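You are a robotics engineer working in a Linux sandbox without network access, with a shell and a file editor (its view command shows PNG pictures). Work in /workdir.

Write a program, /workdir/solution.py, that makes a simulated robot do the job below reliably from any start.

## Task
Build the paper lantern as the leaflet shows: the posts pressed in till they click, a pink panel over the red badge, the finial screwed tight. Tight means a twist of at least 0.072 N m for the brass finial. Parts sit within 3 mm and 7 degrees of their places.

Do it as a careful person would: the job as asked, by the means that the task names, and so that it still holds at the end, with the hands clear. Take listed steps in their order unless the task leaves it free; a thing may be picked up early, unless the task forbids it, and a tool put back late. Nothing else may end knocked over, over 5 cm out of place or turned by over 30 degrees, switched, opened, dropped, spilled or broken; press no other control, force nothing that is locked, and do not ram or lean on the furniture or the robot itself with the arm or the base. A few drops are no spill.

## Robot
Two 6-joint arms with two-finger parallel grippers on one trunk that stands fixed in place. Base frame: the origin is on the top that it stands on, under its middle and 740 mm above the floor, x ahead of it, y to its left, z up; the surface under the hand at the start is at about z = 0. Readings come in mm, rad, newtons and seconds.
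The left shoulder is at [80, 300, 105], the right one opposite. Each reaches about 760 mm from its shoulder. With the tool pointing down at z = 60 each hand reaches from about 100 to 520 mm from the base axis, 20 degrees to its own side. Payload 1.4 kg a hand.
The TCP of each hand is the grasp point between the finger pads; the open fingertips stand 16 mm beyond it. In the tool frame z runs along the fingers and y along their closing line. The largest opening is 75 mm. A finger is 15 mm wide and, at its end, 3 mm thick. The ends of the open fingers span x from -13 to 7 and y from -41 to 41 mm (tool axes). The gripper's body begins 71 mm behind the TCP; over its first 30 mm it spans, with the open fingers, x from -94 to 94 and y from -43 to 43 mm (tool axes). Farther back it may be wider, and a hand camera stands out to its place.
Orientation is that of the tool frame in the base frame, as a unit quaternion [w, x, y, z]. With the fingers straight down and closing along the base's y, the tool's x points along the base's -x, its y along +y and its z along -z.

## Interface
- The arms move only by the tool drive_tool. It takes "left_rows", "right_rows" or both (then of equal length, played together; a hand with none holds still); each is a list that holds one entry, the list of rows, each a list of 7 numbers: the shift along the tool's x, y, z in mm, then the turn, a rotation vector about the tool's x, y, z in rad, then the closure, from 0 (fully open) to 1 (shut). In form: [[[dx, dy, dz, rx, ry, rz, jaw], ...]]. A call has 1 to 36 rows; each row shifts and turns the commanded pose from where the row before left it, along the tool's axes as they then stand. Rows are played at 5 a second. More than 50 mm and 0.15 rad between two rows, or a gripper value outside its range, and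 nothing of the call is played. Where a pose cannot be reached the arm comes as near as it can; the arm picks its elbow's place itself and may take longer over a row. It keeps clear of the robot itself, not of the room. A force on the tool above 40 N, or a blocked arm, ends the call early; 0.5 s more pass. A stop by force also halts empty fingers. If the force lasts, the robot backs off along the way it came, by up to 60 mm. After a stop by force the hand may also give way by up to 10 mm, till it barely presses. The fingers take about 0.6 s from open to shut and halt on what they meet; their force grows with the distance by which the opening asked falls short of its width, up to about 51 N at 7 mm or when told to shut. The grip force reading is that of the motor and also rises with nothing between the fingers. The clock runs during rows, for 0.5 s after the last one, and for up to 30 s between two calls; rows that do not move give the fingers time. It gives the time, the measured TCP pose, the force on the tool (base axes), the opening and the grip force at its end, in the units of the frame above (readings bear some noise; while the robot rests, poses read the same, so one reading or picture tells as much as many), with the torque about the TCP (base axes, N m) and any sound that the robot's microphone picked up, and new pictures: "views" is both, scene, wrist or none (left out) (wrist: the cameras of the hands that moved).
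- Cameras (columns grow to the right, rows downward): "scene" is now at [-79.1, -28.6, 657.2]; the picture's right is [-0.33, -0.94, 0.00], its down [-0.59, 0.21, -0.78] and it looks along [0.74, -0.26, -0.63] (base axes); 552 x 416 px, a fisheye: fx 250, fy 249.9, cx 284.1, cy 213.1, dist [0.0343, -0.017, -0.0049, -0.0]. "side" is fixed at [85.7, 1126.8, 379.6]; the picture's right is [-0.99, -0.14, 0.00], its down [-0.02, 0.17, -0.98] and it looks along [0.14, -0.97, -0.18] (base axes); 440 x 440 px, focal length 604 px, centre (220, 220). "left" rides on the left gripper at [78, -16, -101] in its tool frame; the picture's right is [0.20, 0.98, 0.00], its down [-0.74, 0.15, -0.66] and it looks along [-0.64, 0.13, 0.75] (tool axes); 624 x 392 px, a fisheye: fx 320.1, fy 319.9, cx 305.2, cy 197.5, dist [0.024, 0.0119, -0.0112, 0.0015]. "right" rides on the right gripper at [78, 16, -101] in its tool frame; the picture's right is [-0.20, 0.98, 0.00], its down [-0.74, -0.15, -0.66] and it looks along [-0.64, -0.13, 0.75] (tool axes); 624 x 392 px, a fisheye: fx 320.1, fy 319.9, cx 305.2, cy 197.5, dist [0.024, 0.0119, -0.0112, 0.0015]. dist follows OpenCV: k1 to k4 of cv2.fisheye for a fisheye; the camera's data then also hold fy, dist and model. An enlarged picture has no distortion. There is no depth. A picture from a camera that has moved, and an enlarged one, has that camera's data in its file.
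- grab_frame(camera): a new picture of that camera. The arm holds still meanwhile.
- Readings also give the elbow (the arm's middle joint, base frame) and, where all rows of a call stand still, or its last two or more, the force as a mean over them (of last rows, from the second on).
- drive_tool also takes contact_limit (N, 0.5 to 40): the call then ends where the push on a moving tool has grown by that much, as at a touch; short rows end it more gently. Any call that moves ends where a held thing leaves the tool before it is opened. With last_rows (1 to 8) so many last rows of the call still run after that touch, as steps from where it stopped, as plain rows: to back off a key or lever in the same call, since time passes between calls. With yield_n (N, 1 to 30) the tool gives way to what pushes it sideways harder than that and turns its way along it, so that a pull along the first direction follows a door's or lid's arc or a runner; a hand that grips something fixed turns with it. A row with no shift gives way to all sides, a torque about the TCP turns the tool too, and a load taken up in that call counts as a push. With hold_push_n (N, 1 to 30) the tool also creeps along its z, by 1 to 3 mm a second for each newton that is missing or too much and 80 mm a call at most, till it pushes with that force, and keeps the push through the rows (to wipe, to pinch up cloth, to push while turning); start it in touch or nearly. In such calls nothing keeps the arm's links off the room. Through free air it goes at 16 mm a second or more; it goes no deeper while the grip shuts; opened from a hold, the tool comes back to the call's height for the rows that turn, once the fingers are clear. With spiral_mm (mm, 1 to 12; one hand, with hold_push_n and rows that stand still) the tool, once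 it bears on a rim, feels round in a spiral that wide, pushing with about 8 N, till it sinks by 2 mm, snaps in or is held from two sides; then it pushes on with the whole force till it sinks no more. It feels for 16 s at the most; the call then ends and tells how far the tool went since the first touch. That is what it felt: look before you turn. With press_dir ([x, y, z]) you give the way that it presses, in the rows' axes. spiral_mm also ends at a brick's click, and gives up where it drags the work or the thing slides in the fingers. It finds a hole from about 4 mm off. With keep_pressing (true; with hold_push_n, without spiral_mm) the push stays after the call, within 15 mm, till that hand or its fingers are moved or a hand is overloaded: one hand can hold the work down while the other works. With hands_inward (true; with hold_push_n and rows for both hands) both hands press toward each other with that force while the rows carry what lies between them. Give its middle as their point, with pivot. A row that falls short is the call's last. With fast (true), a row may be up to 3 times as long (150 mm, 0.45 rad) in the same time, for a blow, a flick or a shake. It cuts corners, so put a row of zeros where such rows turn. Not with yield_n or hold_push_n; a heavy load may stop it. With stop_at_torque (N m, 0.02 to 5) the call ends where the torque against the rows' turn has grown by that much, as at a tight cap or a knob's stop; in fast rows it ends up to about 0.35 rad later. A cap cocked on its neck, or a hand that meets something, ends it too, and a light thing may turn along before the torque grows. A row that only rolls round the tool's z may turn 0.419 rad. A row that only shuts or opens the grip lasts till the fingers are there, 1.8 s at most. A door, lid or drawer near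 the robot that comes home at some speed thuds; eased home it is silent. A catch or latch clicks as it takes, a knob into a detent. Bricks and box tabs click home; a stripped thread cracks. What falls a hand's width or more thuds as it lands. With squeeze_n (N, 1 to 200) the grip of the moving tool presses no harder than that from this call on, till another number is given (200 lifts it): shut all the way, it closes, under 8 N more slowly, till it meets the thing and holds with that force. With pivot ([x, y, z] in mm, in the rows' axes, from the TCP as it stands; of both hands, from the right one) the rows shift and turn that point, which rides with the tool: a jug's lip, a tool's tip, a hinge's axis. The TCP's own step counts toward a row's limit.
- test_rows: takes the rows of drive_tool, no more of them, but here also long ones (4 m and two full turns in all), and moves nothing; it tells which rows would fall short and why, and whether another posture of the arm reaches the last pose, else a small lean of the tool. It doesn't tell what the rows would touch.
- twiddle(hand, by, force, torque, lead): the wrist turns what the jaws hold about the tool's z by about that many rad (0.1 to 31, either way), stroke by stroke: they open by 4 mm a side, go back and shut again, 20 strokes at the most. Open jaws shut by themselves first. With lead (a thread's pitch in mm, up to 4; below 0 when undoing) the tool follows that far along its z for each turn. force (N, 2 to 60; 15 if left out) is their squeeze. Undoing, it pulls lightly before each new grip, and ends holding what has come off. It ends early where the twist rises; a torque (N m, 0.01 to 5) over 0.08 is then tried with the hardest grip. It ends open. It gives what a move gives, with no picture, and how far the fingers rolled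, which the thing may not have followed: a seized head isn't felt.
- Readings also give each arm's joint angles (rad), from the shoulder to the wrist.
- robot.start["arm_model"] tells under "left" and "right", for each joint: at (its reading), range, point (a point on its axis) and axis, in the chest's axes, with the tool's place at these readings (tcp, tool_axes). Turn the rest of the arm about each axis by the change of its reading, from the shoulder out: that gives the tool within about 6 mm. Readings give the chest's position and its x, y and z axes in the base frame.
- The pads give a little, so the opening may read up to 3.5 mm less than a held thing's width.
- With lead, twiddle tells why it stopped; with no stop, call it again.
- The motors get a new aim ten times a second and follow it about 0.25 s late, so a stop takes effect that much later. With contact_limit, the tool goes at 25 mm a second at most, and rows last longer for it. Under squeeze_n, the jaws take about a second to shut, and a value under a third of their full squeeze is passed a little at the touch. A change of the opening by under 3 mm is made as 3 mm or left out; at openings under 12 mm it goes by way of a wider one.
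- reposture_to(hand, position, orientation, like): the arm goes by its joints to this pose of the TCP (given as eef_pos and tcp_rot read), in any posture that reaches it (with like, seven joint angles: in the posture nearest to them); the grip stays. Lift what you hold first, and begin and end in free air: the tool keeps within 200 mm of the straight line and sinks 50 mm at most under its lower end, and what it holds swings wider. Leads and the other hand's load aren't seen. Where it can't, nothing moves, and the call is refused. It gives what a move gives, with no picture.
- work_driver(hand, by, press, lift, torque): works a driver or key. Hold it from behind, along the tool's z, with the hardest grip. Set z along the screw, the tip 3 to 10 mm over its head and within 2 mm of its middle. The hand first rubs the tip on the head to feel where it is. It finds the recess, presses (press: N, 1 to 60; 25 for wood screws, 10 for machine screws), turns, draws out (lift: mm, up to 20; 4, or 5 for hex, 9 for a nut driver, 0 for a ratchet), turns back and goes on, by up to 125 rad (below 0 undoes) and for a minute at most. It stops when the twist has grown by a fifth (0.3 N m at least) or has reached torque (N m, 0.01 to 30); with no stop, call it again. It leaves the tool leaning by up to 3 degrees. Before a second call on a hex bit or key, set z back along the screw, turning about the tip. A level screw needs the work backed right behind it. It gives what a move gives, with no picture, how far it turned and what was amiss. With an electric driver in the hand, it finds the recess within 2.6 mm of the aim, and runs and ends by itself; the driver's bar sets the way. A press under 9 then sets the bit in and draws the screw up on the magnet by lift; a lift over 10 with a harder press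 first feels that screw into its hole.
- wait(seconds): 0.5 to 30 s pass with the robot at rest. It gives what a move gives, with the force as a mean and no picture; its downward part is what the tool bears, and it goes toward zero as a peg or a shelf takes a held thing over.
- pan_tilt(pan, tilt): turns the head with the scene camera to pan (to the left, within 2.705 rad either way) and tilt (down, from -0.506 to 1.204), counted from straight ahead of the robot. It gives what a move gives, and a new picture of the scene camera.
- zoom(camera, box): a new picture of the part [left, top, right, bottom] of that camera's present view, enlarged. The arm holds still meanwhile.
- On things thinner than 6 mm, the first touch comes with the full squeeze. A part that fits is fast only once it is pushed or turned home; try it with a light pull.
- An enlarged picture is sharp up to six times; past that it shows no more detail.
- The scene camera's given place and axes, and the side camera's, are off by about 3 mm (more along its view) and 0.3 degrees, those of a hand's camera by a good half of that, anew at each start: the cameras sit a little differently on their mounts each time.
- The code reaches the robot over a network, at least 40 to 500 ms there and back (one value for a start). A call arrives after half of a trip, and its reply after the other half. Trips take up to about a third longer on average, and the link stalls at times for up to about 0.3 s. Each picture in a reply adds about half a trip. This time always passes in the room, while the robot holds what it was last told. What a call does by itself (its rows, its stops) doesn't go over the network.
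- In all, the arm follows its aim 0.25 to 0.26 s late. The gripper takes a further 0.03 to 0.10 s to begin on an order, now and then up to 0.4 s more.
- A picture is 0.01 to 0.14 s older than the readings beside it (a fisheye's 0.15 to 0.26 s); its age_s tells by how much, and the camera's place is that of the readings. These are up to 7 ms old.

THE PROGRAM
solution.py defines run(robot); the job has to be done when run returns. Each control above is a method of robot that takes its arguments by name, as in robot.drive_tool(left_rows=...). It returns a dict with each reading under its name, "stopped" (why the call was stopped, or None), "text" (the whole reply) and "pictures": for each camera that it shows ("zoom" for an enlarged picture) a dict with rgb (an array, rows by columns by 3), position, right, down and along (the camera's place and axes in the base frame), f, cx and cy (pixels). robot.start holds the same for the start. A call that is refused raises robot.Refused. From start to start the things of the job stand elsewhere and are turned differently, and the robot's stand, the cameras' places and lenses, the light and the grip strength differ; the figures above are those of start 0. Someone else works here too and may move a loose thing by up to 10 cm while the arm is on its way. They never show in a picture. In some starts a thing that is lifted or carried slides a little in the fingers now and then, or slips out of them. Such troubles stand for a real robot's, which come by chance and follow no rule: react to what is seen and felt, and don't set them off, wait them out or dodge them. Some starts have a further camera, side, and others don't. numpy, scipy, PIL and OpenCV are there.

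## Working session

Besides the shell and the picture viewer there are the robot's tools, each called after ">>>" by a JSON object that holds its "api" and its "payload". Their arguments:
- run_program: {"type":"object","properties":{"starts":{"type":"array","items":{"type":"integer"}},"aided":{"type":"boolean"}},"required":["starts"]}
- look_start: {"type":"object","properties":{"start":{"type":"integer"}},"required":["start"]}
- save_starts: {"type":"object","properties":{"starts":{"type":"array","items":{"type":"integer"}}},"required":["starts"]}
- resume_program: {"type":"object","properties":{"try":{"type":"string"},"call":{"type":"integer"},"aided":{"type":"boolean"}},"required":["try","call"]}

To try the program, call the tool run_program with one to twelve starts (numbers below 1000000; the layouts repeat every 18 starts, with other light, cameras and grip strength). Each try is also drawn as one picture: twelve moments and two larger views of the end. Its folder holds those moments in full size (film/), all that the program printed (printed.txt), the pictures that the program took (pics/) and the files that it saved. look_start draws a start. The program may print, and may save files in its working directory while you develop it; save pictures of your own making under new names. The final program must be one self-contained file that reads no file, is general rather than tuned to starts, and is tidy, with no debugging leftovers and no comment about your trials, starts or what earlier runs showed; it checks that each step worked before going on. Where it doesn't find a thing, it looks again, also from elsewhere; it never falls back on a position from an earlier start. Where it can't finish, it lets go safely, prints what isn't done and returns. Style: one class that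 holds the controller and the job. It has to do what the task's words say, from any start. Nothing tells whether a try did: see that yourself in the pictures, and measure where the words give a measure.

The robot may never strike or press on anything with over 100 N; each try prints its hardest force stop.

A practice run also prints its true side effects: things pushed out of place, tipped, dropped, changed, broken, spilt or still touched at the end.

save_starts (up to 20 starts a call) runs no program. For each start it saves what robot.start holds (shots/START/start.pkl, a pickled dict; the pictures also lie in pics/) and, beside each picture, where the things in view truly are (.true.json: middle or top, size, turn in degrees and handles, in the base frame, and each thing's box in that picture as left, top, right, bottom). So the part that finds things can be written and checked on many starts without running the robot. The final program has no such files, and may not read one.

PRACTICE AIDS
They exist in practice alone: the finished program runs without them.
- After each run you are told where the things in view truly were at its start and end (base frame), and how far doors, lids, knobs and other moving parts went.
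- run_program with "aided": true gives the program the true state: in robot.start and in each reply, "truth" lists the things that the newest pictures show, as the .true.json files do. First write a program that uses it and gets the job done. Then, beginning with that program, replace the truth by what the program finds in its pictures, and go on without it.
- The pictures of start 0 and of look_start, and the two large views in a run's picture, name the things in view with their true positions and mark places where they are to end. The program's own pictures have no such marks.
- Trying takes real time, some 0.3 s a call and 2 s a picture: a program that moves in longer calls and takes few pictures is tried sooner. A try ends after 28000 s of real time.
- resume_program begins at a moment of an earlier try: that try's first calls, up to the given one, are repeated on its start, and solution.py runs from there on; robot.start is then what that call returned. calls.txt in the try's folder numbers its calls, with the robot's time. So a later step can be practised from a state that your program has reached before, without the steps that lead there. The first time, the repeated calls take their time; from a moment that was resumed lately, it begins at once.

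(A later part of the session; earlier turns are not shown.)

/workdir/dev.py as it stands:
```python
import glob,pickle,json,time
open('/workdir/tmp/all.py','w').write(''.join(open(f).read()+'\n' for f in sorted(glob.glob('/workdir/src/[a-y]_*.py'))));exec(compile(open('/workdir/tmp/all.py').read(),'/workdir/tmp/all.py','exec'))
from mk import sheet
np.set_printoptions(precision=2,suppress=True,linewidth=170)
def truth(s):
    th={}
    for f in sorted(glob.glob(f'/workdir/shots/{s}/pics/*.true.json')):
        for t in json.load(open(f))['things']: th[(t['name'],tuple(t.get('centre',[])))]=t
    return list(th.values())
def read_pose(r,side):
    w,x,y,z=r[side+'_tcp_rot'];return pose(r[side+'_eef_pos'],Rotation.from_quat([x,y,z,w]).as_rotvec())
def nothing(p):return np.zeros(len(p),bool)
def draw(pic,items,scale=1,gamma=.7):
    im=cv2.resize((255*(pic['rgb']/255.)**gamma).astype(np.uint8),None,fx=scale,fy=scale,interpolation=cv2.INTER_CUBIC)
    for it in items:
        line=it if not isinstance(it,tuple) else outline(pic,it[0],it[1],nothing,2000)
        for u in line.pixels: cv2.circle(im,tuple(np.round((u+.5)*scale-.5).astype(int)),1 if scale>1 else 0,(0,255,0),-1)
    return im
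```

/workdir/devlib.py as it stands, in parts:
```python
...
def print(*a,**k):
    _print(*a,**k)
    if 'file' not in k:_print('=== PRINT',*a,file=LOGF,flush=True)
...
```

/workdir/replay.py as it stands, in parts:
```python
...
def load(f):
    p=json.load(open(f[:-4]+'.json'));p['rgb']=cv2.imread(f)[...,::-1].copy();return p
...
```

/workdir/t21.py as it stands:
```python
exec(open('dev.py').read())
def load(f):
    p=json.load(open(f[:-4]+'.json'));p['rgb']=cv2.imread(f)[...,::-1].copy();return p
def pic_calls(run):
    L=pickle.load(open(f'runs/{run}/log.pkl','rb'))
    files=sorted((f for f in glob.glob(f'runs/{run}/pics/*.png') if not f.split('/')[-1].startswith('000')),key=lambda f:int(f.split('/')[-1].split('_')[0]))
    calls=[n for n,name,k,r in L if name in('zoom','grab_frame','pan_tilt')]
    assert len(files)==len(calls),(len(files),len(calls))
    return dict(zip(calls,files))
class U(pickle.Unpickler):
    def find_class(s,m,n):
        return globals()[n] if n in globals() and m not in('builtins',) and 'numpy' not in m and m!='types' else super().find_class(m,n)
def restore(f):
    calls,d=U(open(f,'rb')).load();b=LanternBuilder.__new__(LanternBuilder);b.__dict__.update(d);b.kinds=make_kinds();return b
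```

```bash
cd /workdir && cat src/l_finial.py src/m_job.py src/z_run.py; cat devlib.py full.py ex9.py rs.sh
```

```text
    # ------------------------------------------------------------ the finial

    def plan_stand_up(self, part):
        """An arm, a grip on the lying finial and a pose over the spare place, most upright.

        If it cannot be set upright, it is laid there with its knob toward the arm.
        """
        hold, T = HOLDS[part.kind], self.where(part.name)
        back, up = raised(-hold.back), raised(hold.lift)
        G = np.array([raised(9) @ tool_turn(flip * np.pi, (-1) ** flip * tilt * DEG) @ raised(-8)
                      for tilt in range(44, 130, 4) for flip in (0, 1)])
        tips = np.repeat([0, 10, 20, 30, 90], 24)
        P = (pose(self.spare + UP) @ np.tile(turns(24), (5, 1, 1))
             @ pose((12, 0, 0)) @ spin(1, tips * DEG) @ pose((-12, 0, 0)))
        slants = np.array([0, -7, 7, -14, 14])
        rolls = spin(2, np.arctan2(-T[2, 1], -T[2, 0]) + slants * DEG)
        picks = T @ rolls @ G[:, None] @ raised(0)
        picks[..., 2, 3] += abs(slants) * .3
        puts = P @ G[:, None]
        blocks, best = self.obstacles([part.name]), None

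        def costs(arm, T, floor):
            Q = joints_for(arm.foot.local, np.stack([T, T @ back, up @ T], 1))
            cost, hand = self.strain(arm, Q).max(1), hand_balls(arm.side, 34)
            for k in np.argsort(cost)[:min(40, np.isfinite(cost).sum())]:
                bulk, tips = (self.clearance(arm, Q[k], balls, blocks + [ground(floor)], False).min()
                              for balls in (hand[:36], hand))
                yield (cost[k] + 3 * max(12 - bulk, 0) if bulk > 4 and tips > -1.5 else np.inf), k

        for arm in self.arms.values():
            toward = P[:, :2, 2] @ unit(arm.foot.local[:2, 3] - self.spare[:2])
            awkward = .5 * tips + (tips == 90) * (90 - 30 * toward)
            for g in range(len(G)):
                take, r = min(((cost + 1.5 * abs(slants[r]), r) for cost, r
                               in costs(arm, picks[g], self.foot_of(part))), default=(np.inf, 0))
                if take < (best.cost if best else np.inf):
                    total, k = min(((take + cost + awkward[k], k) for cost, k
                                    in costs(arm, puts[g], self.spare)), default=(np.inf, 0))
                    if total < (best.cost if best else np.inf):
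                        best = Record(cost=total, arm=arm, grip=inv(T) @ picks[g, r],
                                      goal=P[k] @ inv(rolls[r]))
        return best

    def foot_of(self, part):
        """The lowest point of a part."""
        corners = apply(self.where(part.name), np.concatenate(self.kinds[part.kind].shape.solids))
        return corners[corners[:, 2].argmin()]

    def stand_up(self, part):
        plan, hold = self.plan_stand_up(part), HOLDS[part.kind]
        if not plan:
            raise Setback(f'no arm can take the {part.name}')
        arm = plan.arm
        if not self.ready(arm, part):
            return
        self.pick(part, arm, plan.grip)
        T = plan.goal @ inv(part.local)
        self.travel(arm, self.reach(arm, raised(hold.lift) @ T))
        self.glide(arm, raised(4) @ T, step=4)
        self.settle(arm, self.reach(arm, raised(4) @ T), 2)
        for sink in (2, 4, 6):
            if self.foot_of(part)[2] > self.spare[2] + .5:
                self.glide(arm, raised(-sink) @ T, step=2)
        self.lose(part)
        self.draw_back(arm, wider=10)
        if self.confirm(self.snap(arm.side), part.kind, self.spare * [1, 1, 0]):
            del self.lost[part.name]

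    def on_rod(self, height):
        return apply(self.where('frame'), (0, 0, 62 - ROD_TOP + height))

    def round_rod(self, strokes, headings, height):
        """The postures that hold the finial at this height of the rod from these headings."""
        level, x, z, _ = HOLDS['finial'].spots[0]
        return joints_for(strokes.arm.foot.local, pose(self.on_rod(height + level))
                          @ tool_turn(np.asarray(headings), strokes.tilt * DEG) @ pose((-x, 0, -z)))

    def plan_strokes(self):
        """Arms and tilts of the tool, best first, with the headings they sweep clockwise."""
        blocks, plans = self.obstacles(['finial', 'roof', 'frame']), []
        for arm in self.arms.values():
            outward = np.arctan2(*(self.on_rod(0) - arm.foot.local[:3, 3])[1::-1])
            headings = outward + np.arange(60, -61, -5) * DEG
            for tilt in range(16, 49, 4):
                plan = Record(arm=arm, tilt=tilt)
                Q = self.round_rod(plan, headings, ROD_TOP + HOVER)
                easy = self.room(arm, Q) > .045
                if easy.any():
                    easy[easy] = self.clearance(arm, Q[easy], hand_balls(arm.side, 40), blocks, False) > 8
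                if easy.sum() > 8:
                    plan.cost = 300 / easy.sum() + .5 * tilt + .5 * self.strain(arm, Q[easy]).mean()
                    plan.headings = np.linspace(*headings[easy][[0, -1]], 2 + int(easy.sum() * .6))
                    plans.append(plan)
        return sorted(plans, key=lambda plan: plan.cost)

    def sight_finial(self, arm):
        """Measures the lantern and, closely, the finial on it."""
        self.doubt(self.parts['base'], [.3, .3, 0, 0, 0, .005], self.where('base'))
        self.doubt(self.parts['roof'], [.5, .5, 0, 0, 0, .01])
        self.look('scene', ['roof', 'base', 'frame'], 140)
        return self.look(arm.side, ['finial', 'roof'], 45)[0]

    def set_on_rod(self, arm, strokes):
        """Sets the held finial on the rod, and knows it by the height that it sinks to."""
        part, grip = arm.load, inv(arm.load.local)
        turn = strokes.headings[0] - heading(self.where('base')) - np.arctan2(grip[1, 2], grip[0, 2])
        part.seat = pose(apply(inv(self.where('base')), self.on_rod(0)), (0, 0, turn))
        arm.aside = 5.5 * unit(grip[:2, 1])
        self.travel(arm, self.over_seat(arm, ROD_TOP + HOVER + 5))
        self.doubt(part, [1, .1, 1, .004, .03, .004])
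        for aside in [arm.aside] + FEELING:
            if not self.sight_finial(arm):
                raise Setback('the finial has moved in the fingers')
            arm.aside = np.array(aside, float)
            self.line_up(arm, ROD_TOP + 4, .7 + .2 * length(arm.aside))
            self.lower(arm, 1)
            self.look(arm.side, ['roof', 'finial'])
            if length(arm.aside) > 5:
                self.rests_on('finial', 62, 'frame', level=1)
            elif self.height(part) < ROD_TOP - 1.1:
                return
            self.lower(arm, ROD_TOP + HOVER)
        raise Setback('the finial does not go on the rod')

    def stroke(self, strokes, height):
        """Turns the gripped finial by one stroke and lets go. Tells if it ran freely."""
        arm = strokes.arm
        try:
            self.follow(arm, self.round_rod(strokes, strokes.headings, height - 2), stop_at_torque=.09)
            return True
        except Setback:
            return False
        finally:
            self.set_jaws(arm, 33)

    def grip_on_rod(self, strokes, start, height, squeeze):
        """Swings the open hand round the finial to a heading and grips it there."""
        arm, part = strokes.arm, self.parts['finial']
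        now = start + wrap(np.arctan2(*self.where(arm.side)[1::-1, 2]) - start)
        headings = np.linspace(now, start, 2 + int(abs(start - now) / .13))
        Q = self.round_rod(strokes, headings, height + .5)
        self.follow(arm, Q)
        self.settle(arm, Q[-1], 1.3)
        if not squeeze:
            return
        self.set_jaws(arm, 0, squeeze_n=squeeze)
        if abs(arm.width - arm.hold.width) > 3:
            self.set_jaws(arm, 33)
            if not self.sight_finial(arm):
                self.lose(part)
            raise Setback('the finial is not in the fingers')

    def twist_at(self, strokes, heading):
        """Turns to this heading; returns the torque that the hand then reads round the rod."""
        arm = strokes.arm
        reply = self.follow(arm, self.round_rod(strokes, [heading], .5), rest=0)
        lever = (self.where(arm.side)[:3, 3] - self.on_rod(0)) / 1000
        return reply[arm.side + '_wrist_torque'][2] + np.cross(lever, arm.force)[2]

    def feel_twist(self, strokes, squeeze, idle=0):
        """Turns by a short stroke in steps. Returns the mean twist, less that of the idle hand."""
        start, first, *headings = strokes.headings.mean() + np.arange(18, -19, -6) * DEG
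        self.grip_on_rod(strokes, start, 0, squeeze)
        self.twist_at(strokes, first)
        twists = []
        for heading in headings:
            twists.append(self.twist_at(strokes, heading) - idle)
            if twists[1:] and min(twists[-2:]) > 2.5 * TIGHT:
                break
        if squeeze:
            self.set_jaws(strokes.arm, 33)
        return np.mean(twists)

    def tighten(self, strokes, squeeze):
        """Tells if the twist stays well over the mark through two short strokes.

        The grip is so light that it slips before the whole lantern turns.
        """
        idle = self.feel_twist(strokes, 0)
        return all(self.feel_twist(strokes, squeeze, idle) > 1.2 * TIGHT for _ in range(2))

    def screw_down(self, strokes):
        """Works the finial down the rod, from the open hand round it, till it is tight."""
        arm, part, squeeze = strokes.arm, self.parts['finial'], 19
        fall = PITCH * abs(strokes.headings[0] - strokes.headings[-1]) / (2 * np.pi)
        for count in range(int(1.4 * ROD_TOP / fall)):
            if count % 4 == 0:
                self.doubt(part, [.3, .3, .7, .005, .005, 0])
                self.sight_finial(arm)
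            height = max(self.height(part), 0)
            self.grip_on_rod(strokes, strokes.headings[0], height, 18)
            if self.stroke(strokes, height) and self.height(part) > -.6:
                part.local = part.local @ raised(-fall)
            elif height < 2:
                if self.tighten(strokes, squeeze):
                    part.local[2, 3] = part.seat[2, 3]
                    return
                squeeze += 1.5
        raise Setback('the finial does not get tight', weight=4)

    def return_to_rod(self, strokes):
        """Brings the open hand round the finial that is on the rod."""
        arm, hold = strokes.arm, HOLDS['finial']
        q = self.round_rod(strokes, strokes.headings.mean(), self.height(self.parts['finial']) + .5)
        way = self.way_back(arm, tool_at(arm.foot.local, q), hold.back)
        arm.jaw = 1 - hold.opening / 75
        self.travel(arm, way[-1])
        self.sight_finial(arm)
        arm.hold = hold
        self.follow(arm, way[::-1])

    def fit_finial(self):
        """Takes the next step with the finial: stands it up, takes it, sets it on or screws it down."""
        part, hold = self.parts['finial'], HOLDS['finial']
        if part.parent is None and lean(self.where('finial')) > .5:
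            return self.stand_up(part)
        if part.parent is None:
            for self.strokes in self.plan_strokes():
                plan = self.plan(part, pose(self.on_rod(0)), [self.strokes.arm.side], [self.strokes.tilt] * 3)
                if plan:
                    return self.ready(plan.arm, part) and self.pick(part, plan.arm, plan.grip)
            raise Setback('no arm can put the finial on the rod')
        strokes, arm = self.strokes, self.strokes.arm
        if arm.load:
            self.set_on_rod(arm, strokes)
            arm.load = None
            self.attach(part, 'base', part.seat @ raised(self.height(part)), [.3, .3, .5, .01, .01, .02])
            self.stroke(strokes, self.height(part) - 1)
        else:
            self.return_to_rod(strokes)
        self.screw_down(strokes)
        self.tight = True

    # ------------------------------------------------------------ the job

    def open_seats(self, sort):
        taken = [part.seat[:3, 3] for part in self.parts.values() if part.parent == 'base']
        return [seat for seat in dict(STEPS)[sort]
                if not any(length(seat[:3, 3] - place) < 1 for place in taken)]

    def choose(self, sort):
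        """The open seat that is hardest to reach, with the best part and plan for it."""
        loose = [part for part in self.parts.values() if part.sort == sort and part.parent != 'base']
        seats, choices = self.open_seats(sort), []
        for part in loose:
            if part.parent is None and part.seat is not None and length(self.off_seat(part)[:2]) < 10:
                loose, seats = [part], [part.seat]
        for seat in seats:
            plans = [(self.plan(part, self.where('base') @ seat), part) for part in loose]
            plans = [(plan, part, seat @ plan.turn) for plan, part in plans if plan]
            if plans:
                choices.append(min(plans, key=lambda choice: choice[0].cost))
        if not choices:
            raise Setback(f'no arm can put a {sort} in its place')
        return max(choices, key=lambda choice: choice[0].cost)

    def ready(self, arm, part):
        """Clears the way for an arm. Tells if it knows its errors; if not, it learns them now."""
        self.make_way(arm, part.name, 'base')
        if arm.calibrated:
            return True
        self.calibrate(arm)
        return False

    def fit_next(self, sort):
        for arm in self.arms.values():
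            if arm.load:
                return self.place(arm)
        if sort == 'pink panel' and not self.badge_seen:
            return self.seek_badge()
        plan, part, seat = self.choose(sort)
        if self.ready(plan.arm, part):
            part.seat, part.let_go = seat, plan.let_go
            self.pick(part, plan.arm, plan.grip)

    def recover(self):
        """Frees the empty hands and looks for what is lost."""
        for arm in self.arms.values():
            if arm.hold and not arm.load:
                self.draw_back(arm)
        for name, place in list(self.lost.items()):
            self.find_again(self.nodes[name], place)
            del self.lost[name]

    def persist(self, step, done):
        """Repeats a step till it is done, through some setbacks."""
        setbacks = 0
        while self.lost or not done():
            try:
                self.recover()
                if not done():
                    step()
            except Setback as setback:
                print(setback)
                setbacks += setback.weight
                if setbacks > 7:
                    raise

    def build(self):
        self.persist(self.survey, lambda: not self.unseen())
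        for sort, _ in STEPS:
            self.persist(lambda: self.fit_next(sort), lambda: not self.open_seats(sort))
        self.persist(self.fit_finial, lambda: self.tight)

    def stand_clear(self, arm):
        if arm.load:
            self.put_back(arm)
        if arm.hold:
            self.draw_back(arm)
        if 'base' in self.parts:
            self.make_way(self.other(arm), 'base')

    def run(self):
        try:
            self.build()
            print('The lantern is built.')
        except Setback as setback:
            print('The lantern is not finished:', setback)
        for arm in self.arms.values():
            try:
                self.stand_clear(arm)
            except Setback as setback:
                print(setback)
def run(robot):
    LanternBuilder(robot).run()
import pickle,glob,json,time,traceback,os
np.set_printoptions(precision=2,suppress=True,linewidth=200)
NAMES={'lantern base':'base','lantern panel':'panel','battery tea light':'light','top frame':'frame','lantern roof':'roof','lantern post':'post','brass finial':'finial'}
LOGF=open('log.txt','w')
def say(*a):print(*a,file=LOGF,flush=True)
def vals(a):return ' '.join('%.1f'%v for v in a)
def g6(d):return vals(d[:3])+' | '+vals(d[3:]/DEG)
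LIMIT=[1100]
class Proxy:
    def __init__(s,robot,calls=0):s.r=robot;s.start=robot.start;s.Refused=robot.Refused;s.calls=calls;s.log=[];s.clock=0;s.truth=[];s.pics=0
    def __getattr__(s,n):
        f=getattr(s.r,n)
        def g(**k):
            if s.calls>=LIMIT[0]:raise RuntimeError('call limit')
            r=f(**k);s.calls+=1;s.clock=r.get('clock',s.clock);s.last=r;s.pics+=len(r.get('pictures',{}))
            if r.get('truth'):s.truth=r['truth']
            s.log.append((s.calls,n,k,{a:b for a,b in r.items() if a not in('pictures','truth')}))
            extra=[l for l in r['text'].split('\n') if any(w in l.lower() for w in('sound','heard','stop','click','thud','crack','short','microph'))]
            if extra:say('   #%d'%s.calls,n,extra)
            return r
        return g
class Dev(LanternBuilder):
    def tag(s):return '#%d t%.0f'%(s.robot.calls,s.robot.clock)
    def measure(s,picture,name,*a,**k):
        before=s.relation(picture['node'],name)[0];global LASTFIT;LASTFIT=None;t0=time.process_time()
        r=super().measure(picture,name,*a,**k);f=LASTFIT
        if f:
            say('  ',s.tag(),'see',picture['node'],name,r,'sc %.2f sh %d su %.0f'%(f.score,f.shown,f.surprise),'d',g6(gap(before,s.relation(picture['node'],name)[0])),'cpu %.2f'%(time.process_time()-t0))
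            if 'draw' not in picture:picture['draw']=(255*(picture['rgb']/255.)**.7).astype(np.uint8)
            for u in f.line.pixels[::2]:cv2.circle(picture['draw'],tuple(np.round(u).astype(int)),0,(0,255,0) if r else (255,0,0),-1)
            cv2.imwrite('fit_%03d%s.jpg'%(s.robot.calls,picture['node'][0]),picture['draw'][...,::-1],[1,92])
        return r
    def follow(s,arm,Q,*a,**k):
        r=super().follow(arm,Q,*a,**k)
        say('  ',s.tag(),arm.side[0],'move',len(Q),'at',vals(s.where(arm.side)[:3,3]),'qerr',vals((s.posture(arm)-Q[-1])*1e3),'way',arm.way.astype(int),'trim',vals(arm.trim*1e3),'off',vals(s.where(arm.side)[:3,3]-tool_at(arm.foot.local,Q[-1])[:3,3]),'F',vals(arm.force),'w',arm.width)
        return r
    def lower(s,arm,*a,**k):
        super().lower(arm,*a,**k);s.note('   lower',a,'rel',g6(gap(s.seat_of(arm.load),s.where(arm.load.name))))
    def line_up(s,arm,*a,**k):
        super().line_up(arm,*a,**k);s.note('   lined',arm.aside,'rel',g6(gap(s.seat_of(arm.load),s.where(arm.load.name))))
    def slot_in(s,arm,*a):
        r=super().slot_in(arm,*a);s.note('   SLOT',r,'rel',g6(s.off_seat(arm.load)));return r
    def measure_movable(s,pics,part,*a):
        before=part.local;r=super().measure_movable(pics,part,*a);d=gap(before,part.local)
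        if length(d[:3])>2 or length(d[3:])>.025:s.note('=== MOVED',part.name,g6(d))
        return r
    def sight_finial(s,arm):
        r=super().sight_finial(arm);s.note('   sighted',r,'rel',g6(gap(s.seat_of(s.parts['finial']),s.where('finial'))));s.versus('finial');return r
    def stroke(s,st,h):
        r=super().stroke(st,h);s.note('   STROKE',r,'h %.2f'%h,s.yaws(st) if h<.8 else '');return r
    def yaws(s,st):
        if not s.robot.truth:return ''
        s.robot.grab_frame(camera=st.arm.side);return [(t['name'][-5:],t['yaw'],t['tilt'],t['centre'][2]) for t in s.robot.truth if t['name'] in('lantern base','lantern roof','brass finial')]
    def feel_twist(s,st,sq,*a):
        r=super().feel_twist(st,sq,*a);s.note('   FEEL',sq,'%.3f'%r,s.yaws(st) if sq else '');return r
    def twist_at(s,st,hd):
        r=super().twist_at(st,hd);s.note('   TWIST %.3f'%r,'w',st.arm.width,'hd %.0f'%(hd/DEG),'g',s.robot.last[st.arm.side+'_grasp_force']);return r
    def rests_on(s,name,*a,**k):
        before=s.where(name);super().rests_on(name,*a,**k);s.note('   rests',name,a,g6(gap(before,s.where(name))))
    def sight_load(s,arm):
        r=super().sight_load(arm);s.note('   sighted',r,'rel',g6(gap(s.seat_of(arm.load),s.where(arm.load.name))));s.versus(arm.load.name);return r
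    def pick(s,part,arm,grip,*a,**k):
        s.note('=== pick',part.name,arm.side,'tilt %.0f'%(np.arccos(-grip[2,2])/DEG),'z %.0f'%grip[2,3]);return super().pick(part,arm,grip,*a,**k)
    def lose(s,part):
        s.note('=== LOSE',part.name);s.versus(part.name);super().lose(part)
    def recover(s):
        if s.lost:s.checkpoint('lost%d'%s.robot.calls)
        super().recover()
    def place(s,arm,*a,**k):
        part=arm.load;s.note('=== place',part.name);super().place(arm,*a,**k)
        s.note('placed',part.name,g6(gap(part.seat,part.local)));s.versus(part.name);s.checkpoint(part.name.replace(' ',''))
    def note(s,*a):say(s.tag(),*a)
    def versus(s,name):
        k=s.parts[name].kind;m=s.middle(name);c=[t for t in s.robot.truth if NAMES.get(t['name'])==k]
        if c:
            t=min(c,key=lambda t:length(t['centre']-m));say('   truth',name,t['centre'],t['yaw'],t['tilt'],'est',vals(m),'%.1f %.1f'%(heading(s.where(name))/DEG,lean(s.where(name))/DEG))
    def checkpoint(s,tag):
        r=s.robot;s.robot=None;pickle.dump((r.calls,s.__dict__),open('ck_%s.pkl'%tag,'wb'));s.robot=r;s.note('checkpoint',tag,'call',r.calls)
    def fit_loose(s,picture,kind,place):
        f=super().fit_loose(picture,kind,place)
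        s.note('   loose',kind,picture['node'],'f%d'%picture['f'],vals(place),f and 'merit %.2f score %.2f share %.2f at %s lean %.0f'%(f.merit,f.score,f.share,vals(f.T[:3,3]),lean(f.T)/DEG));return f
_fo=fit_outline
def fit_outline(*a,**k):
    global LASTFIT
    LASTFIT=_fo(*a,**k);return LASTFIT
_print=print
def print(*a,**k):
    _print(*a,**k)
    if 'file' not in k:_print('=== PRINT',*a,file=LOGF,flush=True)
def begin(robot,ck=None):
    if not ck:return Dev(Proxy(robot))
    calls,d=pickle.load(open(ck,'rb'));b=Dev.__new__(Dev);b.__dict__.update(d);b.robot=Proxy(robot,calls);b.kinds=make_kinds()
    return b
def guarded(b,f):
    t0=time.time()
    try:f(b)
    except Exception:say(traceback.format_exc());print(traceback.format_exc()[-400:])
    pickle.dump(b.robot.log,open('log.pkl','wb'));b.checkpoint('end');print('calls',b.robot.calls,'pics',b.robot.pics,'clock',b.robot.clock,'real %.0f'%(time.time()-t0))
LIMIT[0]=800
def run(robot):guarded(begin(robot),lambda b:b.run())
LIMIT[0]=950
def job(b):
    b.build();print('built')
    st=b.strokes;arm=st.arm
    b.note('TEST begin',b.yaws(st))
    for sq in (7,10,14,45):
        b.note('TEST squeeze',sq)
        b.feel_twist(st,sq,1)
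        if 'crack' in b.heard:print('CRACK');break
def run(robot):guarded(begin(robot),job)
#!/bin/bash
# rs.sh RUN CK LIMIT [expr]: builds a resume tail
cat > /workdir/tmp/tail.py <<P
LIMIT[0]=$3
def run(robot):guarded(begin(robot,'/workdir/runs/$1/ck_$2.pkl'),lambda b:${4:-b.run()})
P
/workdir/build.sh tmp/tail.py
grep "checkpoint $2 " /workdir/runs/$1/log.txt
```

```bash
cd /workdir; cat feas.py t34.py t35.py; cat tmp/ed.py; ls; ls runs | tail -30
```

```text
exec(open('t21.py').read())
import sys,copy
CAL=[]
for f in sorted(glob.glob('runs/031_*/ck_end.pkl')+glob.glob('runs/029_*/ck_end.pkl')):
    try:b=restore(f)
    except Exception as e:continue
    for a in b.arms.values():
        if a.calibrated:CAL.append((a.offset,a.sag,inv(ARM_FOOT[a.side])@a.foot.local))
if __name__=='__main__' and len(sys.argv)==1:
    for c in CAL:print(c[0]*1e3,gap(np.eye(4),c[2])*[1,1,1,1e3,1e3,1e3])
class Fake:
    start=pickle.load(open('shots/0/start.pkl','rb'))
KINDS=make_kinds()
def world(s,cal,rng=None,shift=0):
    global make_kinds
    make_kinds=lambda:KINDS
    Fake.start=pickle.load(open(f'shots/{s}/start.pkl','rb'))
    b=LanternBuilder(Fake);d={}
    for t in truth(s):d.setdefault(t['name'],[]).append(t)
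    for k,a in enumerate(b.arms.values()):
        a.offset,a.sag,F=CAL[(cal+7*k)%len(CAL)];a.foot.local=ARM_FOOT[a.side]@F;a.calibrated=True
    def put(kind,name,z,dy=0):
        t=d[name][0];T=pose((*t['centre'][:2],t['centre'][2]-z),(0,0,(t['yaw']+dy)*DEG));b.add_part(kind,kind,T,np.zeros(6));return T
    put('base','lantern base',13);put('frame','top frame',31,90);R=put('roof','lantern roof',26);put('light','battery tea light',24)
    t=d['brass finial'][0]
    b.add_part('finial','finial',pose(t['centre'],(0,0,(rng.uniform(0,360) if rng else t['yaw'])*DEG))@spin(1,np.pi/2)@raised(-15),np.zeros(6))
    P=np.array([t['centre'] for t in d['lantern post']]);kit=pose((*P.mean(0)[:2],0),(0,0,(d['lantern post'][0]['yaw']+90)*DEG))
    b.add_node('kit',None,kit,np.zeros(6));b.left_bound=kit[1,3]+200;b.spare=R[:3,3].copy();b.spare[2]=8
    b.right_bound=min(b.right_bound,R[1,3]-290,*[b.where(k)[1,3]-120 for k in('light','finial','frame')])
    b.racks=[(kit@T,half) for T,half in [block(150,120,0,8,(0,72)),block(142,14,0,24)]+[block(11,34,0,27,(x,112)) for x in RACK_PLACES]]
    sorts=['pink panel']*2+['green panel']*2
    if rng:sorts=list(rng.permutation(sorts))
    for k,(x,sort) in enumerate(zip(RACK_PLACES,sorts),1):
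        b.add_part(f'post {k}','post',pose((x,0,12)),np.zeros(6),'kit')
        b.add_part(f'{sort} {k}','panel',pose((x,112,8),(0,0,-np.pi/2)),np.zeros(6),'kit').sort=str(sort)
    b.badge_seen=True
    return b
def walk(b):
    out=[]
    for sort,_ in STEPS:
        while b.open_seats(sort):
            try:plan,part,seat=b.choose(sort)
            except Setback:
                out.append(sort[:5]+':FAIL');seat=b.open_seats(sort)[0];part=[p for p in b.parts.values() if p.sort==sort and p.parent!='base'][0]
            else:out.append('%s%d/%.0f'%(plan.arm.side[0],np.arccos(-plan.grip[2,2])/DEG+.5,plan.cost))
            part.seat=seat;b.attach(part,'base',seat,SEATED)
    return out
def walk_finial(b):
    out=[];part=b.parts['finial'];p=b.plan_stand_up(part)
    out.append('up:%s/%.0f'%(p.arm.side[0],p.cost) if p else 'up:FAIL')
    b.attach(part,None,pose(b.spare),np.zeros(6))
    for st in b.plan_strokes():
        plan=b.plan(part,pose(b.on_rod(0)),[st.arm.side],[st.tilt]*3)
        if plan:return out+['rod:%s%d/%.0f'%(st.arm.side[0],st.tilt,st.cost)]
    return out+['rod:FAIL']
def disturb(b,kind,rng):
    part=b.parts[kind];T0=part.local.copy()
    for _ in range(100):
        a=rng.uniform(0,2*np.pi);d=rng.uniform(40,100)*np.array([np.cos(a),np.sin(a),0])
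        part.local=pose(d+T0[:3,3],(0,0,rng.uniform(-.3,.3)))@pose(-T0[:3,3])@T0
        balls=b.kinds[kind].balls;P=apply(part.local,balls[:,:3])
        blocks=b.obstacles([kind])[1:]+[block(60,60,0,100,(60,y)) for y in(-300,300)]
        if min((distance_to_block(P,*B)-balls[:,3]).min() for B in blocks)>8:return d
import sys;sys.argv.append('x')
exec(open('feas.py').read())
for s in range(18):
    for cal in (0,3,6):
        b=world(s,cal,np.random.default_rng(s+cal));print(s,cal,' '.join(walk(b)))
import sys
exec(open('feas.py').read())
kind=sys.argv[1];n=0;bad=0
for rep in range(int(sys.argv[2])):
  for s in range(18):
    rng=np.random.default_rng(s+100*rep);b=world(s,int(rng.integers(27)),rng);d=disturb(b,kind,rng);m=b.middle(kind)[:2].round()
    if kind=='base':w=walk(b)+walk_finial(b)
    else:
        full=list(STEPS);k=[x[0] for x in full].index(kind) if kind!='finial' else 6
        for sort,seats in full[:k]:
            for seat,part in zip(seats,[p for p in b.parts.values() if p.sort==sort]):part.seat=seat;b.attach(part,'base',seat,SEATED)
        STEPS[:]=full[k:k+1];w=walk(b) if kind!='finial' else walk_finial(b);STEPS[:]=full
    n+=1
    if 'FAIL' in ' '.join(w):bad+=1;print(s,kind,m,' '.join(w),flush=True)
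print(kind,bad,'of',n)
def sub(p,a,b):
    p='/workdir/'+p;s=open(p).read();assert s.count(a)==1,(p,s.count(a),a);open(p,'w').write(s.replace(a,b))
def cut(p,a,b,new):
    """replace from marker a up to (not including) marker b (None = end)"""
    p='/workdir/'+p;s=open(p).read();i=s.index(a);j=s.index(b,i) if b else len(s);open(p,'w').write(s[:i]+new+s[j:])
arm0.py
build.sh
c1.py
c2.py
c3.py
c4.py
c5.py
c6.py
c7.py
c8.py
cases
dev.py
devlib.py
ex1.py
ex10.py
ex11.py
ex2.py
ex3.py
ex4.py
ex5.py
ex6.py
ex7.py
ex8.py
ex9.py
feas.py
full.py
lib0.py
m1.py
mk.py
mont.py
old
p1.py
p2.py
p3.py
pics
replay.py
rs.sh
runs
shots
solution.py
src
start0
t10.py
t11.py
t12.py
t13.py
t14.py
t15.py
t16.py
t17.py
t18.py
t19.py
t20.py
t21.py
t22.py
t23.py
t24.py
t25.py
t26.py
t27.py
t28.py
t29.py
t3.py
t30.py
t31.py
t32.py
t33.py
t34.py
t35.py
t36.py
t4.py
t5.py
t6.py
t7.py
t8.py
t9.py
tmp
vis.py
028_start40
028_start44
029_start10
029_start11
029_start7
029_start9
030_start11
030_start12
030_start13
030_start14
030_start15
030_start16
030_start17
030_start2
030_start3
030_start6
030_start8
030_start9
031_start110
031_start111
031_start114
031_start115
031_start117
031_start119
031_start120
031_start121
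031_start122
031_start123
031_start124
031_start125
```

```bash
cd /workdir && cat t36.py replay.py t21.py; ls cases | wc -l; ls cases | head -50; grep -h "out of reach\|meet the other" runs/031_*/log.txt | head
```

```text
exec(open('t21.py').read())
import sys,copy
KINDS=make_kinds()
def case(f):
    c=U(open(f,'rb')).load();b=LanternBuilder.__new__(LanternBuilder);b.__dict__.update(c['state']);b.kinds=KINDS;return b,c
def snapshot(s):return s.covariance.copy(),[(o,dict(vars(o))) for o in [*s.nodes.values(),*s.arms.values()]]
def rewind(s,k):
    s.covariance=k[0].copy()
    for o,d in k[1]:vars(o).update(d)
if __name__=='__main__':
  for f in sorted(glob.glob('cases/held_*'))[int(sys.argv[1])::2]:
    b,c=case(f);arm=b.arms[c['side']];part=arm.load;P=c['pictures']
    b.doubt(part,[.7,.05,.7,.001,.015,.001]);k=snapshot(b);before=part.local
    def report():
        fits=[b.fit_part(p,part.name,1) for p in P]
        t=c['truth']
        return ' '.join('%.2f/%d'%(x.score,x.shown) if x else '-' for x in fits)+' dz %.1f lean %.1f'%(b.middle(part.name)[2]-t[1][2] if t else 99,lean(b.where(part.name))/DEG-(t[3] if t else 0))
    twirl=.08 if arm.hold.sides>4 else .005
    r=b.measure_movable(P,part,[6,.3,8,.005,.08,twirl],np.eye(4));old=part.local;ro=report()
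    rewind(b,k)
    rn=[b.measure(p,part.name,tries=8) for p in P]
    d=gap(part.local,old)
    if length(d[:3])>1.2 or length(d[3:])>.02 or not any(rn):print(f[15:-4],part.name,'| near',rn,report(),'| old',r,ro,flush=True)
"""replay.py RUN : replays a logged run with its own code; dumps states before sight_held / sight_loose"""
import sys,os,pickle,glob,json,cv2,re
run=sys.argv[1];D='/workdir/runs/'+run
os.makedirs('/tmp/rp_'+run,exist_ok=True);os.chdir('/tmp/rp_'+run)
RUN=run
exec(compile(open(D+'/solution.py').read(),'sol','exec'))
cv2.imwrite=lambda *a:None
L=pickle.load(open(D+'/log.pkl','rb'))
files=sorted((f for f in glob.glob(D+'/pics/*.png') if not f.split('/')[-1].startswith('000')),key=lambda f:int(f.split('/')[-1].split('_')[0]))
PICS=dict(zip([n for n,name,k,r in L if name in('zoom','grab_frame','pan_tilt')],files))
def load(f):
    p=json.load(open(f[:-4]+'.json'));p['rgb']=cv2.imread(f)[...,::-1].copy();return p
class U(pickle.Unpickler):
    def find_class(s,m,n):return globals()[n] if n in globals() and m not in('builtins','types') and 'numpy' not in m else super().find_class(m,n)
class Fake:
    start=None;Refused=Exception
    def __getattr__(s,name):
        def g(**k):
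            n,nm,kk,r=L[b.robot.calls];assert nm==name,(n,nm,name)
            r=dict(r)
            if n in PICS:r['pictures']={PICS[n].split('_')[-1][:-4]:load(PICS[n])}
            return r
        return g
def slim(p):return {k:v for k,v in p.items() if k not in('smooth','slopes','tints','brass','draw')}
TRUTH={}
last=0
for l in open(D+'/log.txt'):
    m=re.search(r'#(\d+)',l)
    if m:last=int(m.group(1))
    m=re.match(r'\s+truth (.*?) \[(.*)\] (\S+) (\S+) est',l)
    if m:TRUTH[last]=(m.group(1),eval(m.group(2)),float(m.group(3)),float(m.group(4)))
def dump(s,tag,**k):
    d={a:v for a,v in s.__dict__.items() if a not in('robot','kinds','wide_view')}
    pickle.dump(dict(state=d,call=s.robot.calls,truth=TRUTH.get(s.robot.calls),**k),open('/workdir/cases/%s_%s_%03d.pkl'%(tag,RUN,s.robot.calls),'wb'))
class R(Dev):
    def checkpoint(s,t):pass
    def sight_held(s,pictures,arm):
        dump(s,'held',pictures=[slim(p) for p in pictures],side=arm.side);return super().sight_held(pictures,arm)
    def sight_loose(s,arm,part):
        if L[s.robot.calls][1]=='grab_frame':dump(s,'loose',pictures=[load(PICS[s.robot.calls+1])],side=arm.side,name=part.name,reply=L[s.robot.calls][3])
        return super().sight_loose(arm,part)
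    def yaws(s,st):
        if L[s.robot.calls][1]=='grab_frame':raise RuntimeError('done')
calls,d=U(open(D+'/ck_light.pkl','rb')).load();b=R.__new__(R);b.__dict__.update(d);b.robot=Proxy(Fake(),calls);b.kinds=make_kinds()
try:b.build()
except Exception as e:_print(RUN,'ended at',b.robot.calls,repr(e)[:80])
exec(open('dev.py').read())
def load(f):
    p=json.load(open(f[:-4]+'.json'));p['rgb']=cv2.imread(f)[...,::-1].copy();return p
def pic_calls(run):
    L=pickle.load(open(f'runs/{run}/log.pkl','rb'))
    files=sorted((f for f in glob.glob(f'runs/{run}/pics/*.png') if not f.split('/')[-1].startswith('000')),key=lambda f:int(f.split('/')[-1].split('_')[0]))
    calls=[n for n,name,k,r in L if name in('zoom','grab_frame','pan_tilt')]
    assert len(files)==len(calls),(len(files),len(calls))
    return dict(zip(calls,files))
class U(pickle.Unpickler):
    def find_class(s,m,n):
        return globals()[n] if n in globals() and m not in('builtins',) and 'numpy' not in m and m!='types' else super().find_class(m,n)
def restore(f):
    calls,d=U(open(f,'rb')).load();b=LanternBuilder.__new__(LanternBuilder);b.__dict__.update(d);b.kinds=make_kinds();return b
359
held_031_start110_064.pkl
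held_031_start110_067.pkl
held_031_start110_089.pkl
held_031_start110_092.pkl
held_031_start110_114.pkl
held_031_start110_117.pkl
held_031_start110_128.pkl
held_031_start110_136.pkl
held_031_start110_170.pkl
held_031_start110_173.pkl
held_031_start110_204.pkl
held_031_start110_231.pkl
held_031_start110_258.pkl
held_031_start110_261.pkl
held_031_start110_289.pkl
held_031_start110_292.pkl
held_031_start110_302.pkl
held_031_start110_307.pkl
held_031_start110_328.pkl
held_031_start110_331.pkl
held_031_start110_357.pkl
held_031_start111_070.pkl
held_031_start111_073.pkl
held_031_start111_095.pkl
held_031_start111_098.pkl
held_031_start111_122.pkl
held_031_start111_125.pkl
held_031_start111_145.pkl
held_031_start111_148.pkl
held_031_start111_171.pkl
held_031_start111_199.pkl
held_031_start111_224.pkl
held_031_start111_227.pkl
held_031_start111_252.pkl
held_031_start111_255.pkl
held_031_start111_281.pkl
held_031_start111_284.pkl
held_031_start111_308.pkl
held_031_start115_059.pkl
held_031_start115_062.pkl
held_031_start115_085.pkl
held_031_start115_088.pkl
held_031_start115_107.pkl
held_031_start115_110.pkl
held_031_start115_144.pkl
held_031_start115_147.pkl
held_031_start115_157.pkl
held_031_start115_165.pkl
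held_031_start115_176.pkl
held_031_start115_185.pkl
   #298 drive_tool ['left hand out of reach, approached as far as the arm can: row 4 (row 4: the arm would meet the other arm; short by 4.0 mm and 0.0 rad)']
```

```bash
cd /workdir && python - <<'E'
import pickle,glob
import numpy as np
L=pickle.load(open('runs/031_start123/log.pkl','rb'))
for n,name,k,r in L[295:300]:
    print(n,name,{a:(np.round(b,2).tolist() if 'rows' in a else b) for a,b in k.items()})
    print(r['text']);print(list(r.keys()))
E
grep -l "out of reach" runs/*/log.txt; grep -h "out of reach" runs/*/log.txt | cut -c1-250 | head -30
```

```text
296 drive_tool {'left_rows': [[[0.85, -0.6, 2.26, -0.0, -0.01, -0.02, 0.6], [0.0, 0.0, 0.0, 0.0, -0.0, -0.0, 0.6]]]}
clock: 520.3
left_eef_pos: [209.0, -327.4, 40.2]
left_tcp_rot: [0.356, 0.527, 0.752, -0.174]
left_contact_force: [0.3, -1.7, 0.1]
left_wrist_torque: [0.04, 0.0, -0.02]
left_width: 29.7
left_grasp_force: 0.1
left_joint angles: [1.393, 1.101, 0.0, 0.656, 0.597, 1.808, 0.073]
left_elbow: [104.9, 48.7, 225.1]
right_eef_pos: [211.2, -443.6, 233.4]
right_tcp_rot: [0.309, 0.37, 0.867, -0.13]
right_contact_force: [1.0, 0.7, -1.9]
right_wrist_torque: [-0.14, 0.03, -0.03]
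right_width: 23.8
right_grasp_force: 0.1
right_joint angles: [-0.74, -0.599, 0.0, 1.894, 1.161, 1.609, 0.054]
right_elbow: [-34.9, -213.1, 322.9]
left joints allow a turn about the tool's z of: [0.0, -0.175]
chest position: [0.0, 0.0, 104.8]
chest axes: [[1.0, 0.0, 0.0], [0.0, 1.0, 0.0], [0.0, 0.0, 1.0]]
head pan, tilt: [-0.728, 0.981]
['stopped', 'text', 'clock', 'left_eef_pos', 'left_tcp_rot', 'left_contact_force', 'left_wrist_torque', 'left_width', 'left_grasp_force', 'left_joint angles', 'left_elbow', 'right_eef_pos', 'right_tcp_rot', 'right_contact_force', 'right_wrist_torque', 'right_width', 'right_grasp_force', 'right_joint angles', 'right_elbow', "left joints allow a turn about the tool's z of", 'chest position', 'chest axes', 'head pan, tilt']
297 drive_tool {'left_rows': [[[0.0, 0.0, 0.0, 0.0, -0.0, -0.0, 1.0], [0.0, 0.0, 0.0, 0.0, -0.0, -0.0, 1.0]]], 'squeeze_n': 200}
clock: 521.5
left_eef_pos: [209.2, -327.7, 40.7]
left_tcp_rot: [0.357, 0.525, 0.753, -0.173]
left_contact_force: [-1.5, 3.7, 0.1]
left_mean force: [-0.89, 4.64, -0.31]
left_wrist_torque: [-0.04, -0.03, -0.02]
left_width: 4.9
left_grasp_force: 51.5
left_joint angles: [1.393, 1.103, 0.0, 0.651, 0.599, 1.808, 0.075]
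left_elbow: [105.0, 48.1, 223.9]
right_eef_pos: [211.2, -443.6, 233.5]
right_tcp_rot: [0.309, 0.37, 0.866, -0.13]
right_contact_force: [0.1, 0.4, -1.6]
right_mean force: [0.44, 1.19, -2.39]
right_wrist_torque: [-0.13, -0.03, 0.04]
right_width: 23.8
right_grasp_force: 0.1
right_joint angles: [-0.74, -0.599, 0.0, 1.894, 1.162, 1.609, 0.054]
right_elbow: [-34.9, -213.1, 322.9]
left joints allow a turn about the tool's z of: [0.0, -0.175]
chest position: [0.0, 0.0, 104.8]
chest axes: [[1.0, 0.0, 0.0], [0.0, 1.0, 0.0], [0.0, 0.0, 1.0]]
head pan, tilt: [-0.728, 0.981]
['stopped', 'text', 'clock', 'left_eef_pos', 'left_tcp_rot', 'left_contact_force', 'left_mean force', 'left_wrist_torque', 'left_width', 'left_grasp_force', 'left_joint angles', 'left_elbow', 'right_eef_pos', 'right_tcp_rot', 'right_contact_force', 'right_mean force', 'right_wrist_torque', 'right_width', 'right_grasp_force', 'right_joint angles', 'right_elbow', "left joints allow a turn about the tool's z of", 'chest position', 'chest axes', 'head pan, tilt']
298 drive_tool {'left_rows': [[[3.92, -0.01, 1.83, -0.01, 0.02, 0.01, 1.0], [-2.98, 0.54, -2.85, 0.0, 0.0, -0.0, 1.0], [-2.98, 0.54, -2.85, 0.0, 0.0, 0.0, 1.0], [-2.98, 0.54, -2.85, 0.0, 0.0, 0.0, 1.0], [-2.98, 0.54, -2.85, 0.0, 0.0, 0.0, 1.0], [-2.99, 0.54, -2.85, 0.0, 0.0, 0.0, 1.0], [-0.0, 0.0, 0.0, 0.0, -0.0, 0.0, 1.0]]]}
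clock: 522.8
left_eef_pos: [208.8, -324.4, 47.1]
left_tcp_rot: [0.35, 0.527, 0.757, -0.166]
left_contact_force: [-1.3, 4.3, -1.7]
left_wrist_torque: [-0.07, 0.0, -0.03]
left_width: 4.9
left_grasp_force: 51.3
left_joint angles: [1.393, 1.126, 0.0, 0.571, 0.681, 1.812, 0.079]
left_elbow: [106.1, 45.9, 218.9]
left hand out of reach, approached as far as the arm can: row 4 (row 4: the arm would meet the other arm; short by 4.0 mm and 0.0 rad)
right_eef_pos: [211.4, -443.9, 233.8]
right_tcp_rot: [0.311, 0.369, 0.866, -0.13]
right_contact_force: [0.5, 0.8, -2.0]
right_wrist_torque: [-0.16, -0.07, 0.02]
right_width: 23.8
right_grasp_force: 0.0
right_joint angles: [-0.74, -0.599, 0.0, 1.894, 1.161, 1.609, 0.052]
right_elbow: [-34.9, -213.1, 322.9]
left joints allow a turn about the tool's z of: [0.0, -0.349]
chest position: [0.0, 0.0, 104.8]
chest axes: [[1.0, 0.0, 0.0], [0.0, 1.0, 0.0], [0.0, 0.0, 1.0]]
head pan, tilt: [-0.728, 0.981]
['stopped', 'text', 'clock', 'left_eef_pos', 'left_tcp_rot', 'left_contact_force', 'left_wrist_torque', 'left_width', 'left_grasp_force', 'left_joint angles', 'left_elbow', 'left hand out of reach, approached as far as the arm can', 'right_eef_pos', 'right_tcp_rot', 'right_contact_force', 'right_wrist_torque', 'right_width', 'right_grasp_force', 'right_joint angles', 'right_elbow', "left joints allow a turn about the tool's z of", 'chest position', 'chest axes', 'head pan, tilt']
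299 drive_tool {'left_rows': [[[9.94, 15.26, -3.26, 0.03, 0.03, 0.02, 1.0], [-2.81, 18.39, -12.37, 0.02, 0.01, 0.01, 1.0], [-1.64, 19.78, -14.95, 0.02, 0.01, 0.01, 1.0], [-0.0, 21.08, -18.12, 0.02, 0.01, 0.01, 1.0], [2.16, 21.53, -21.38, 0.02, 0.01, 0.01, 1.0], [4.64, 20.58, -24.09, 0.03, 0.0, 0.01, 1.0], [6.98, 18.17, -25.61, 0.03, 0.0, 0.01, 1.0], [8.71, 14.7, -25.61, 0.03, -0.0, 0.01, 1.0], [9.55, 10.89, -24.15, 0.02, -0.01, 0.0, 1.0], [9.56, 7.41, -21.72, 0.02, -0.01, 0.0, 1.0], [9.05, 4.64, -18.99, 0.02, -0.01, 0.0, 1.0], [8.42, 2.65, -16.65, 0.02, -0.01, 0.0, 1.0], [8.07, 1.23, -15.16, 0.01, -0.01, 0.0, 1.0], [0.0, 0.0, -0.0, 0.0, -0.0, 0.0, 1.0]]]}
clock: 526.2
left_eef_pos: [312.3, -79.3, 190.4]
left_tcp_rot: [0.275, 0.595, 0.707, -0.264]
left_contact_force: [4.1, -7.0, 1.6]
left_wrist_torque: [-0.08, 0.08, 0.1]
left_width: 4.9
left_grasp_force: 51.5
left_joint angles: [0.873, 0.251, 0.0, 1.417, 0.782, 1.168, -0.379]
left_elbow: [115.0, 234.0, 360.9]
right_eef_pos: [211.8, -443.9, 234.0]
right_tcp_rot: [0.311, 0.37, 0.866, -0.13]
right_contact_force: [0.9, 1.2, -1.3]
right_wrist_torque: [-0.11, 0.01, 0.0]
right_width: 23.8
right_grasp_force: 0.1
right_joint angles: [-0.74, -0.599, 0.0, 1.892, 1.161, 1.609, 0.054]
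right_elbow: [-34.9, -213.1, 322.9]
left joints allow a turn about the tool's z of: [1.571, -2.443]
chest position: [0.0, 0.0, 104.8]
chest axes: [[1.0, 0.0, 0.0], [0.0, 1.0, 0.0], [0.0, 0.0, 1.0]]
head pan, tilt: [-0.728, 0.981]
['stopped', 'text', 'clock', 'left_eef_pos', 'left_tcp_rot', 'left_contact_force', 'left_wrist_torque', 'left_width', 'left_grasp_force', 'left_joint angles', 'left_elbow', 'right_eef_pos', 'right_tcp_rot', 'right_contact_force', 'right_wrist_torque', 'right_width', 'right_grasp_force', 'right_joint angles', 'right_elbow', "left joints allow a turn about the tool's z of", 'chest position', 'chest axes', 'head pan, tilt']
300 grab_frame {'camera': 'left'}
taken
['stopped', 'text', 'taken']
runs/023_start0/log.txt
runs/023_start2/log.txt
runs/031_start123/log.txt
   #671 drive_tool ['right hand out of reach, approached as far as the arm can: row 3 (row 3: joint 4 at its end (1 is at the shoulder); short by 5.0 mm and 0.035 rad)']
   #1005 drive_tool ['right hand out of reach, approached as far as the arm can: row 6 (row 6: joint 4 at its end (1 is at the shoulder); short by 4.0 mm and 0.0 rad)']
   #298 drive_tool ['left hand out of reach, approached as far as the arm can: row 4 (row 4: the arm would meet the other arm; short by 4.0 mm and 0.0 rad)']
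```

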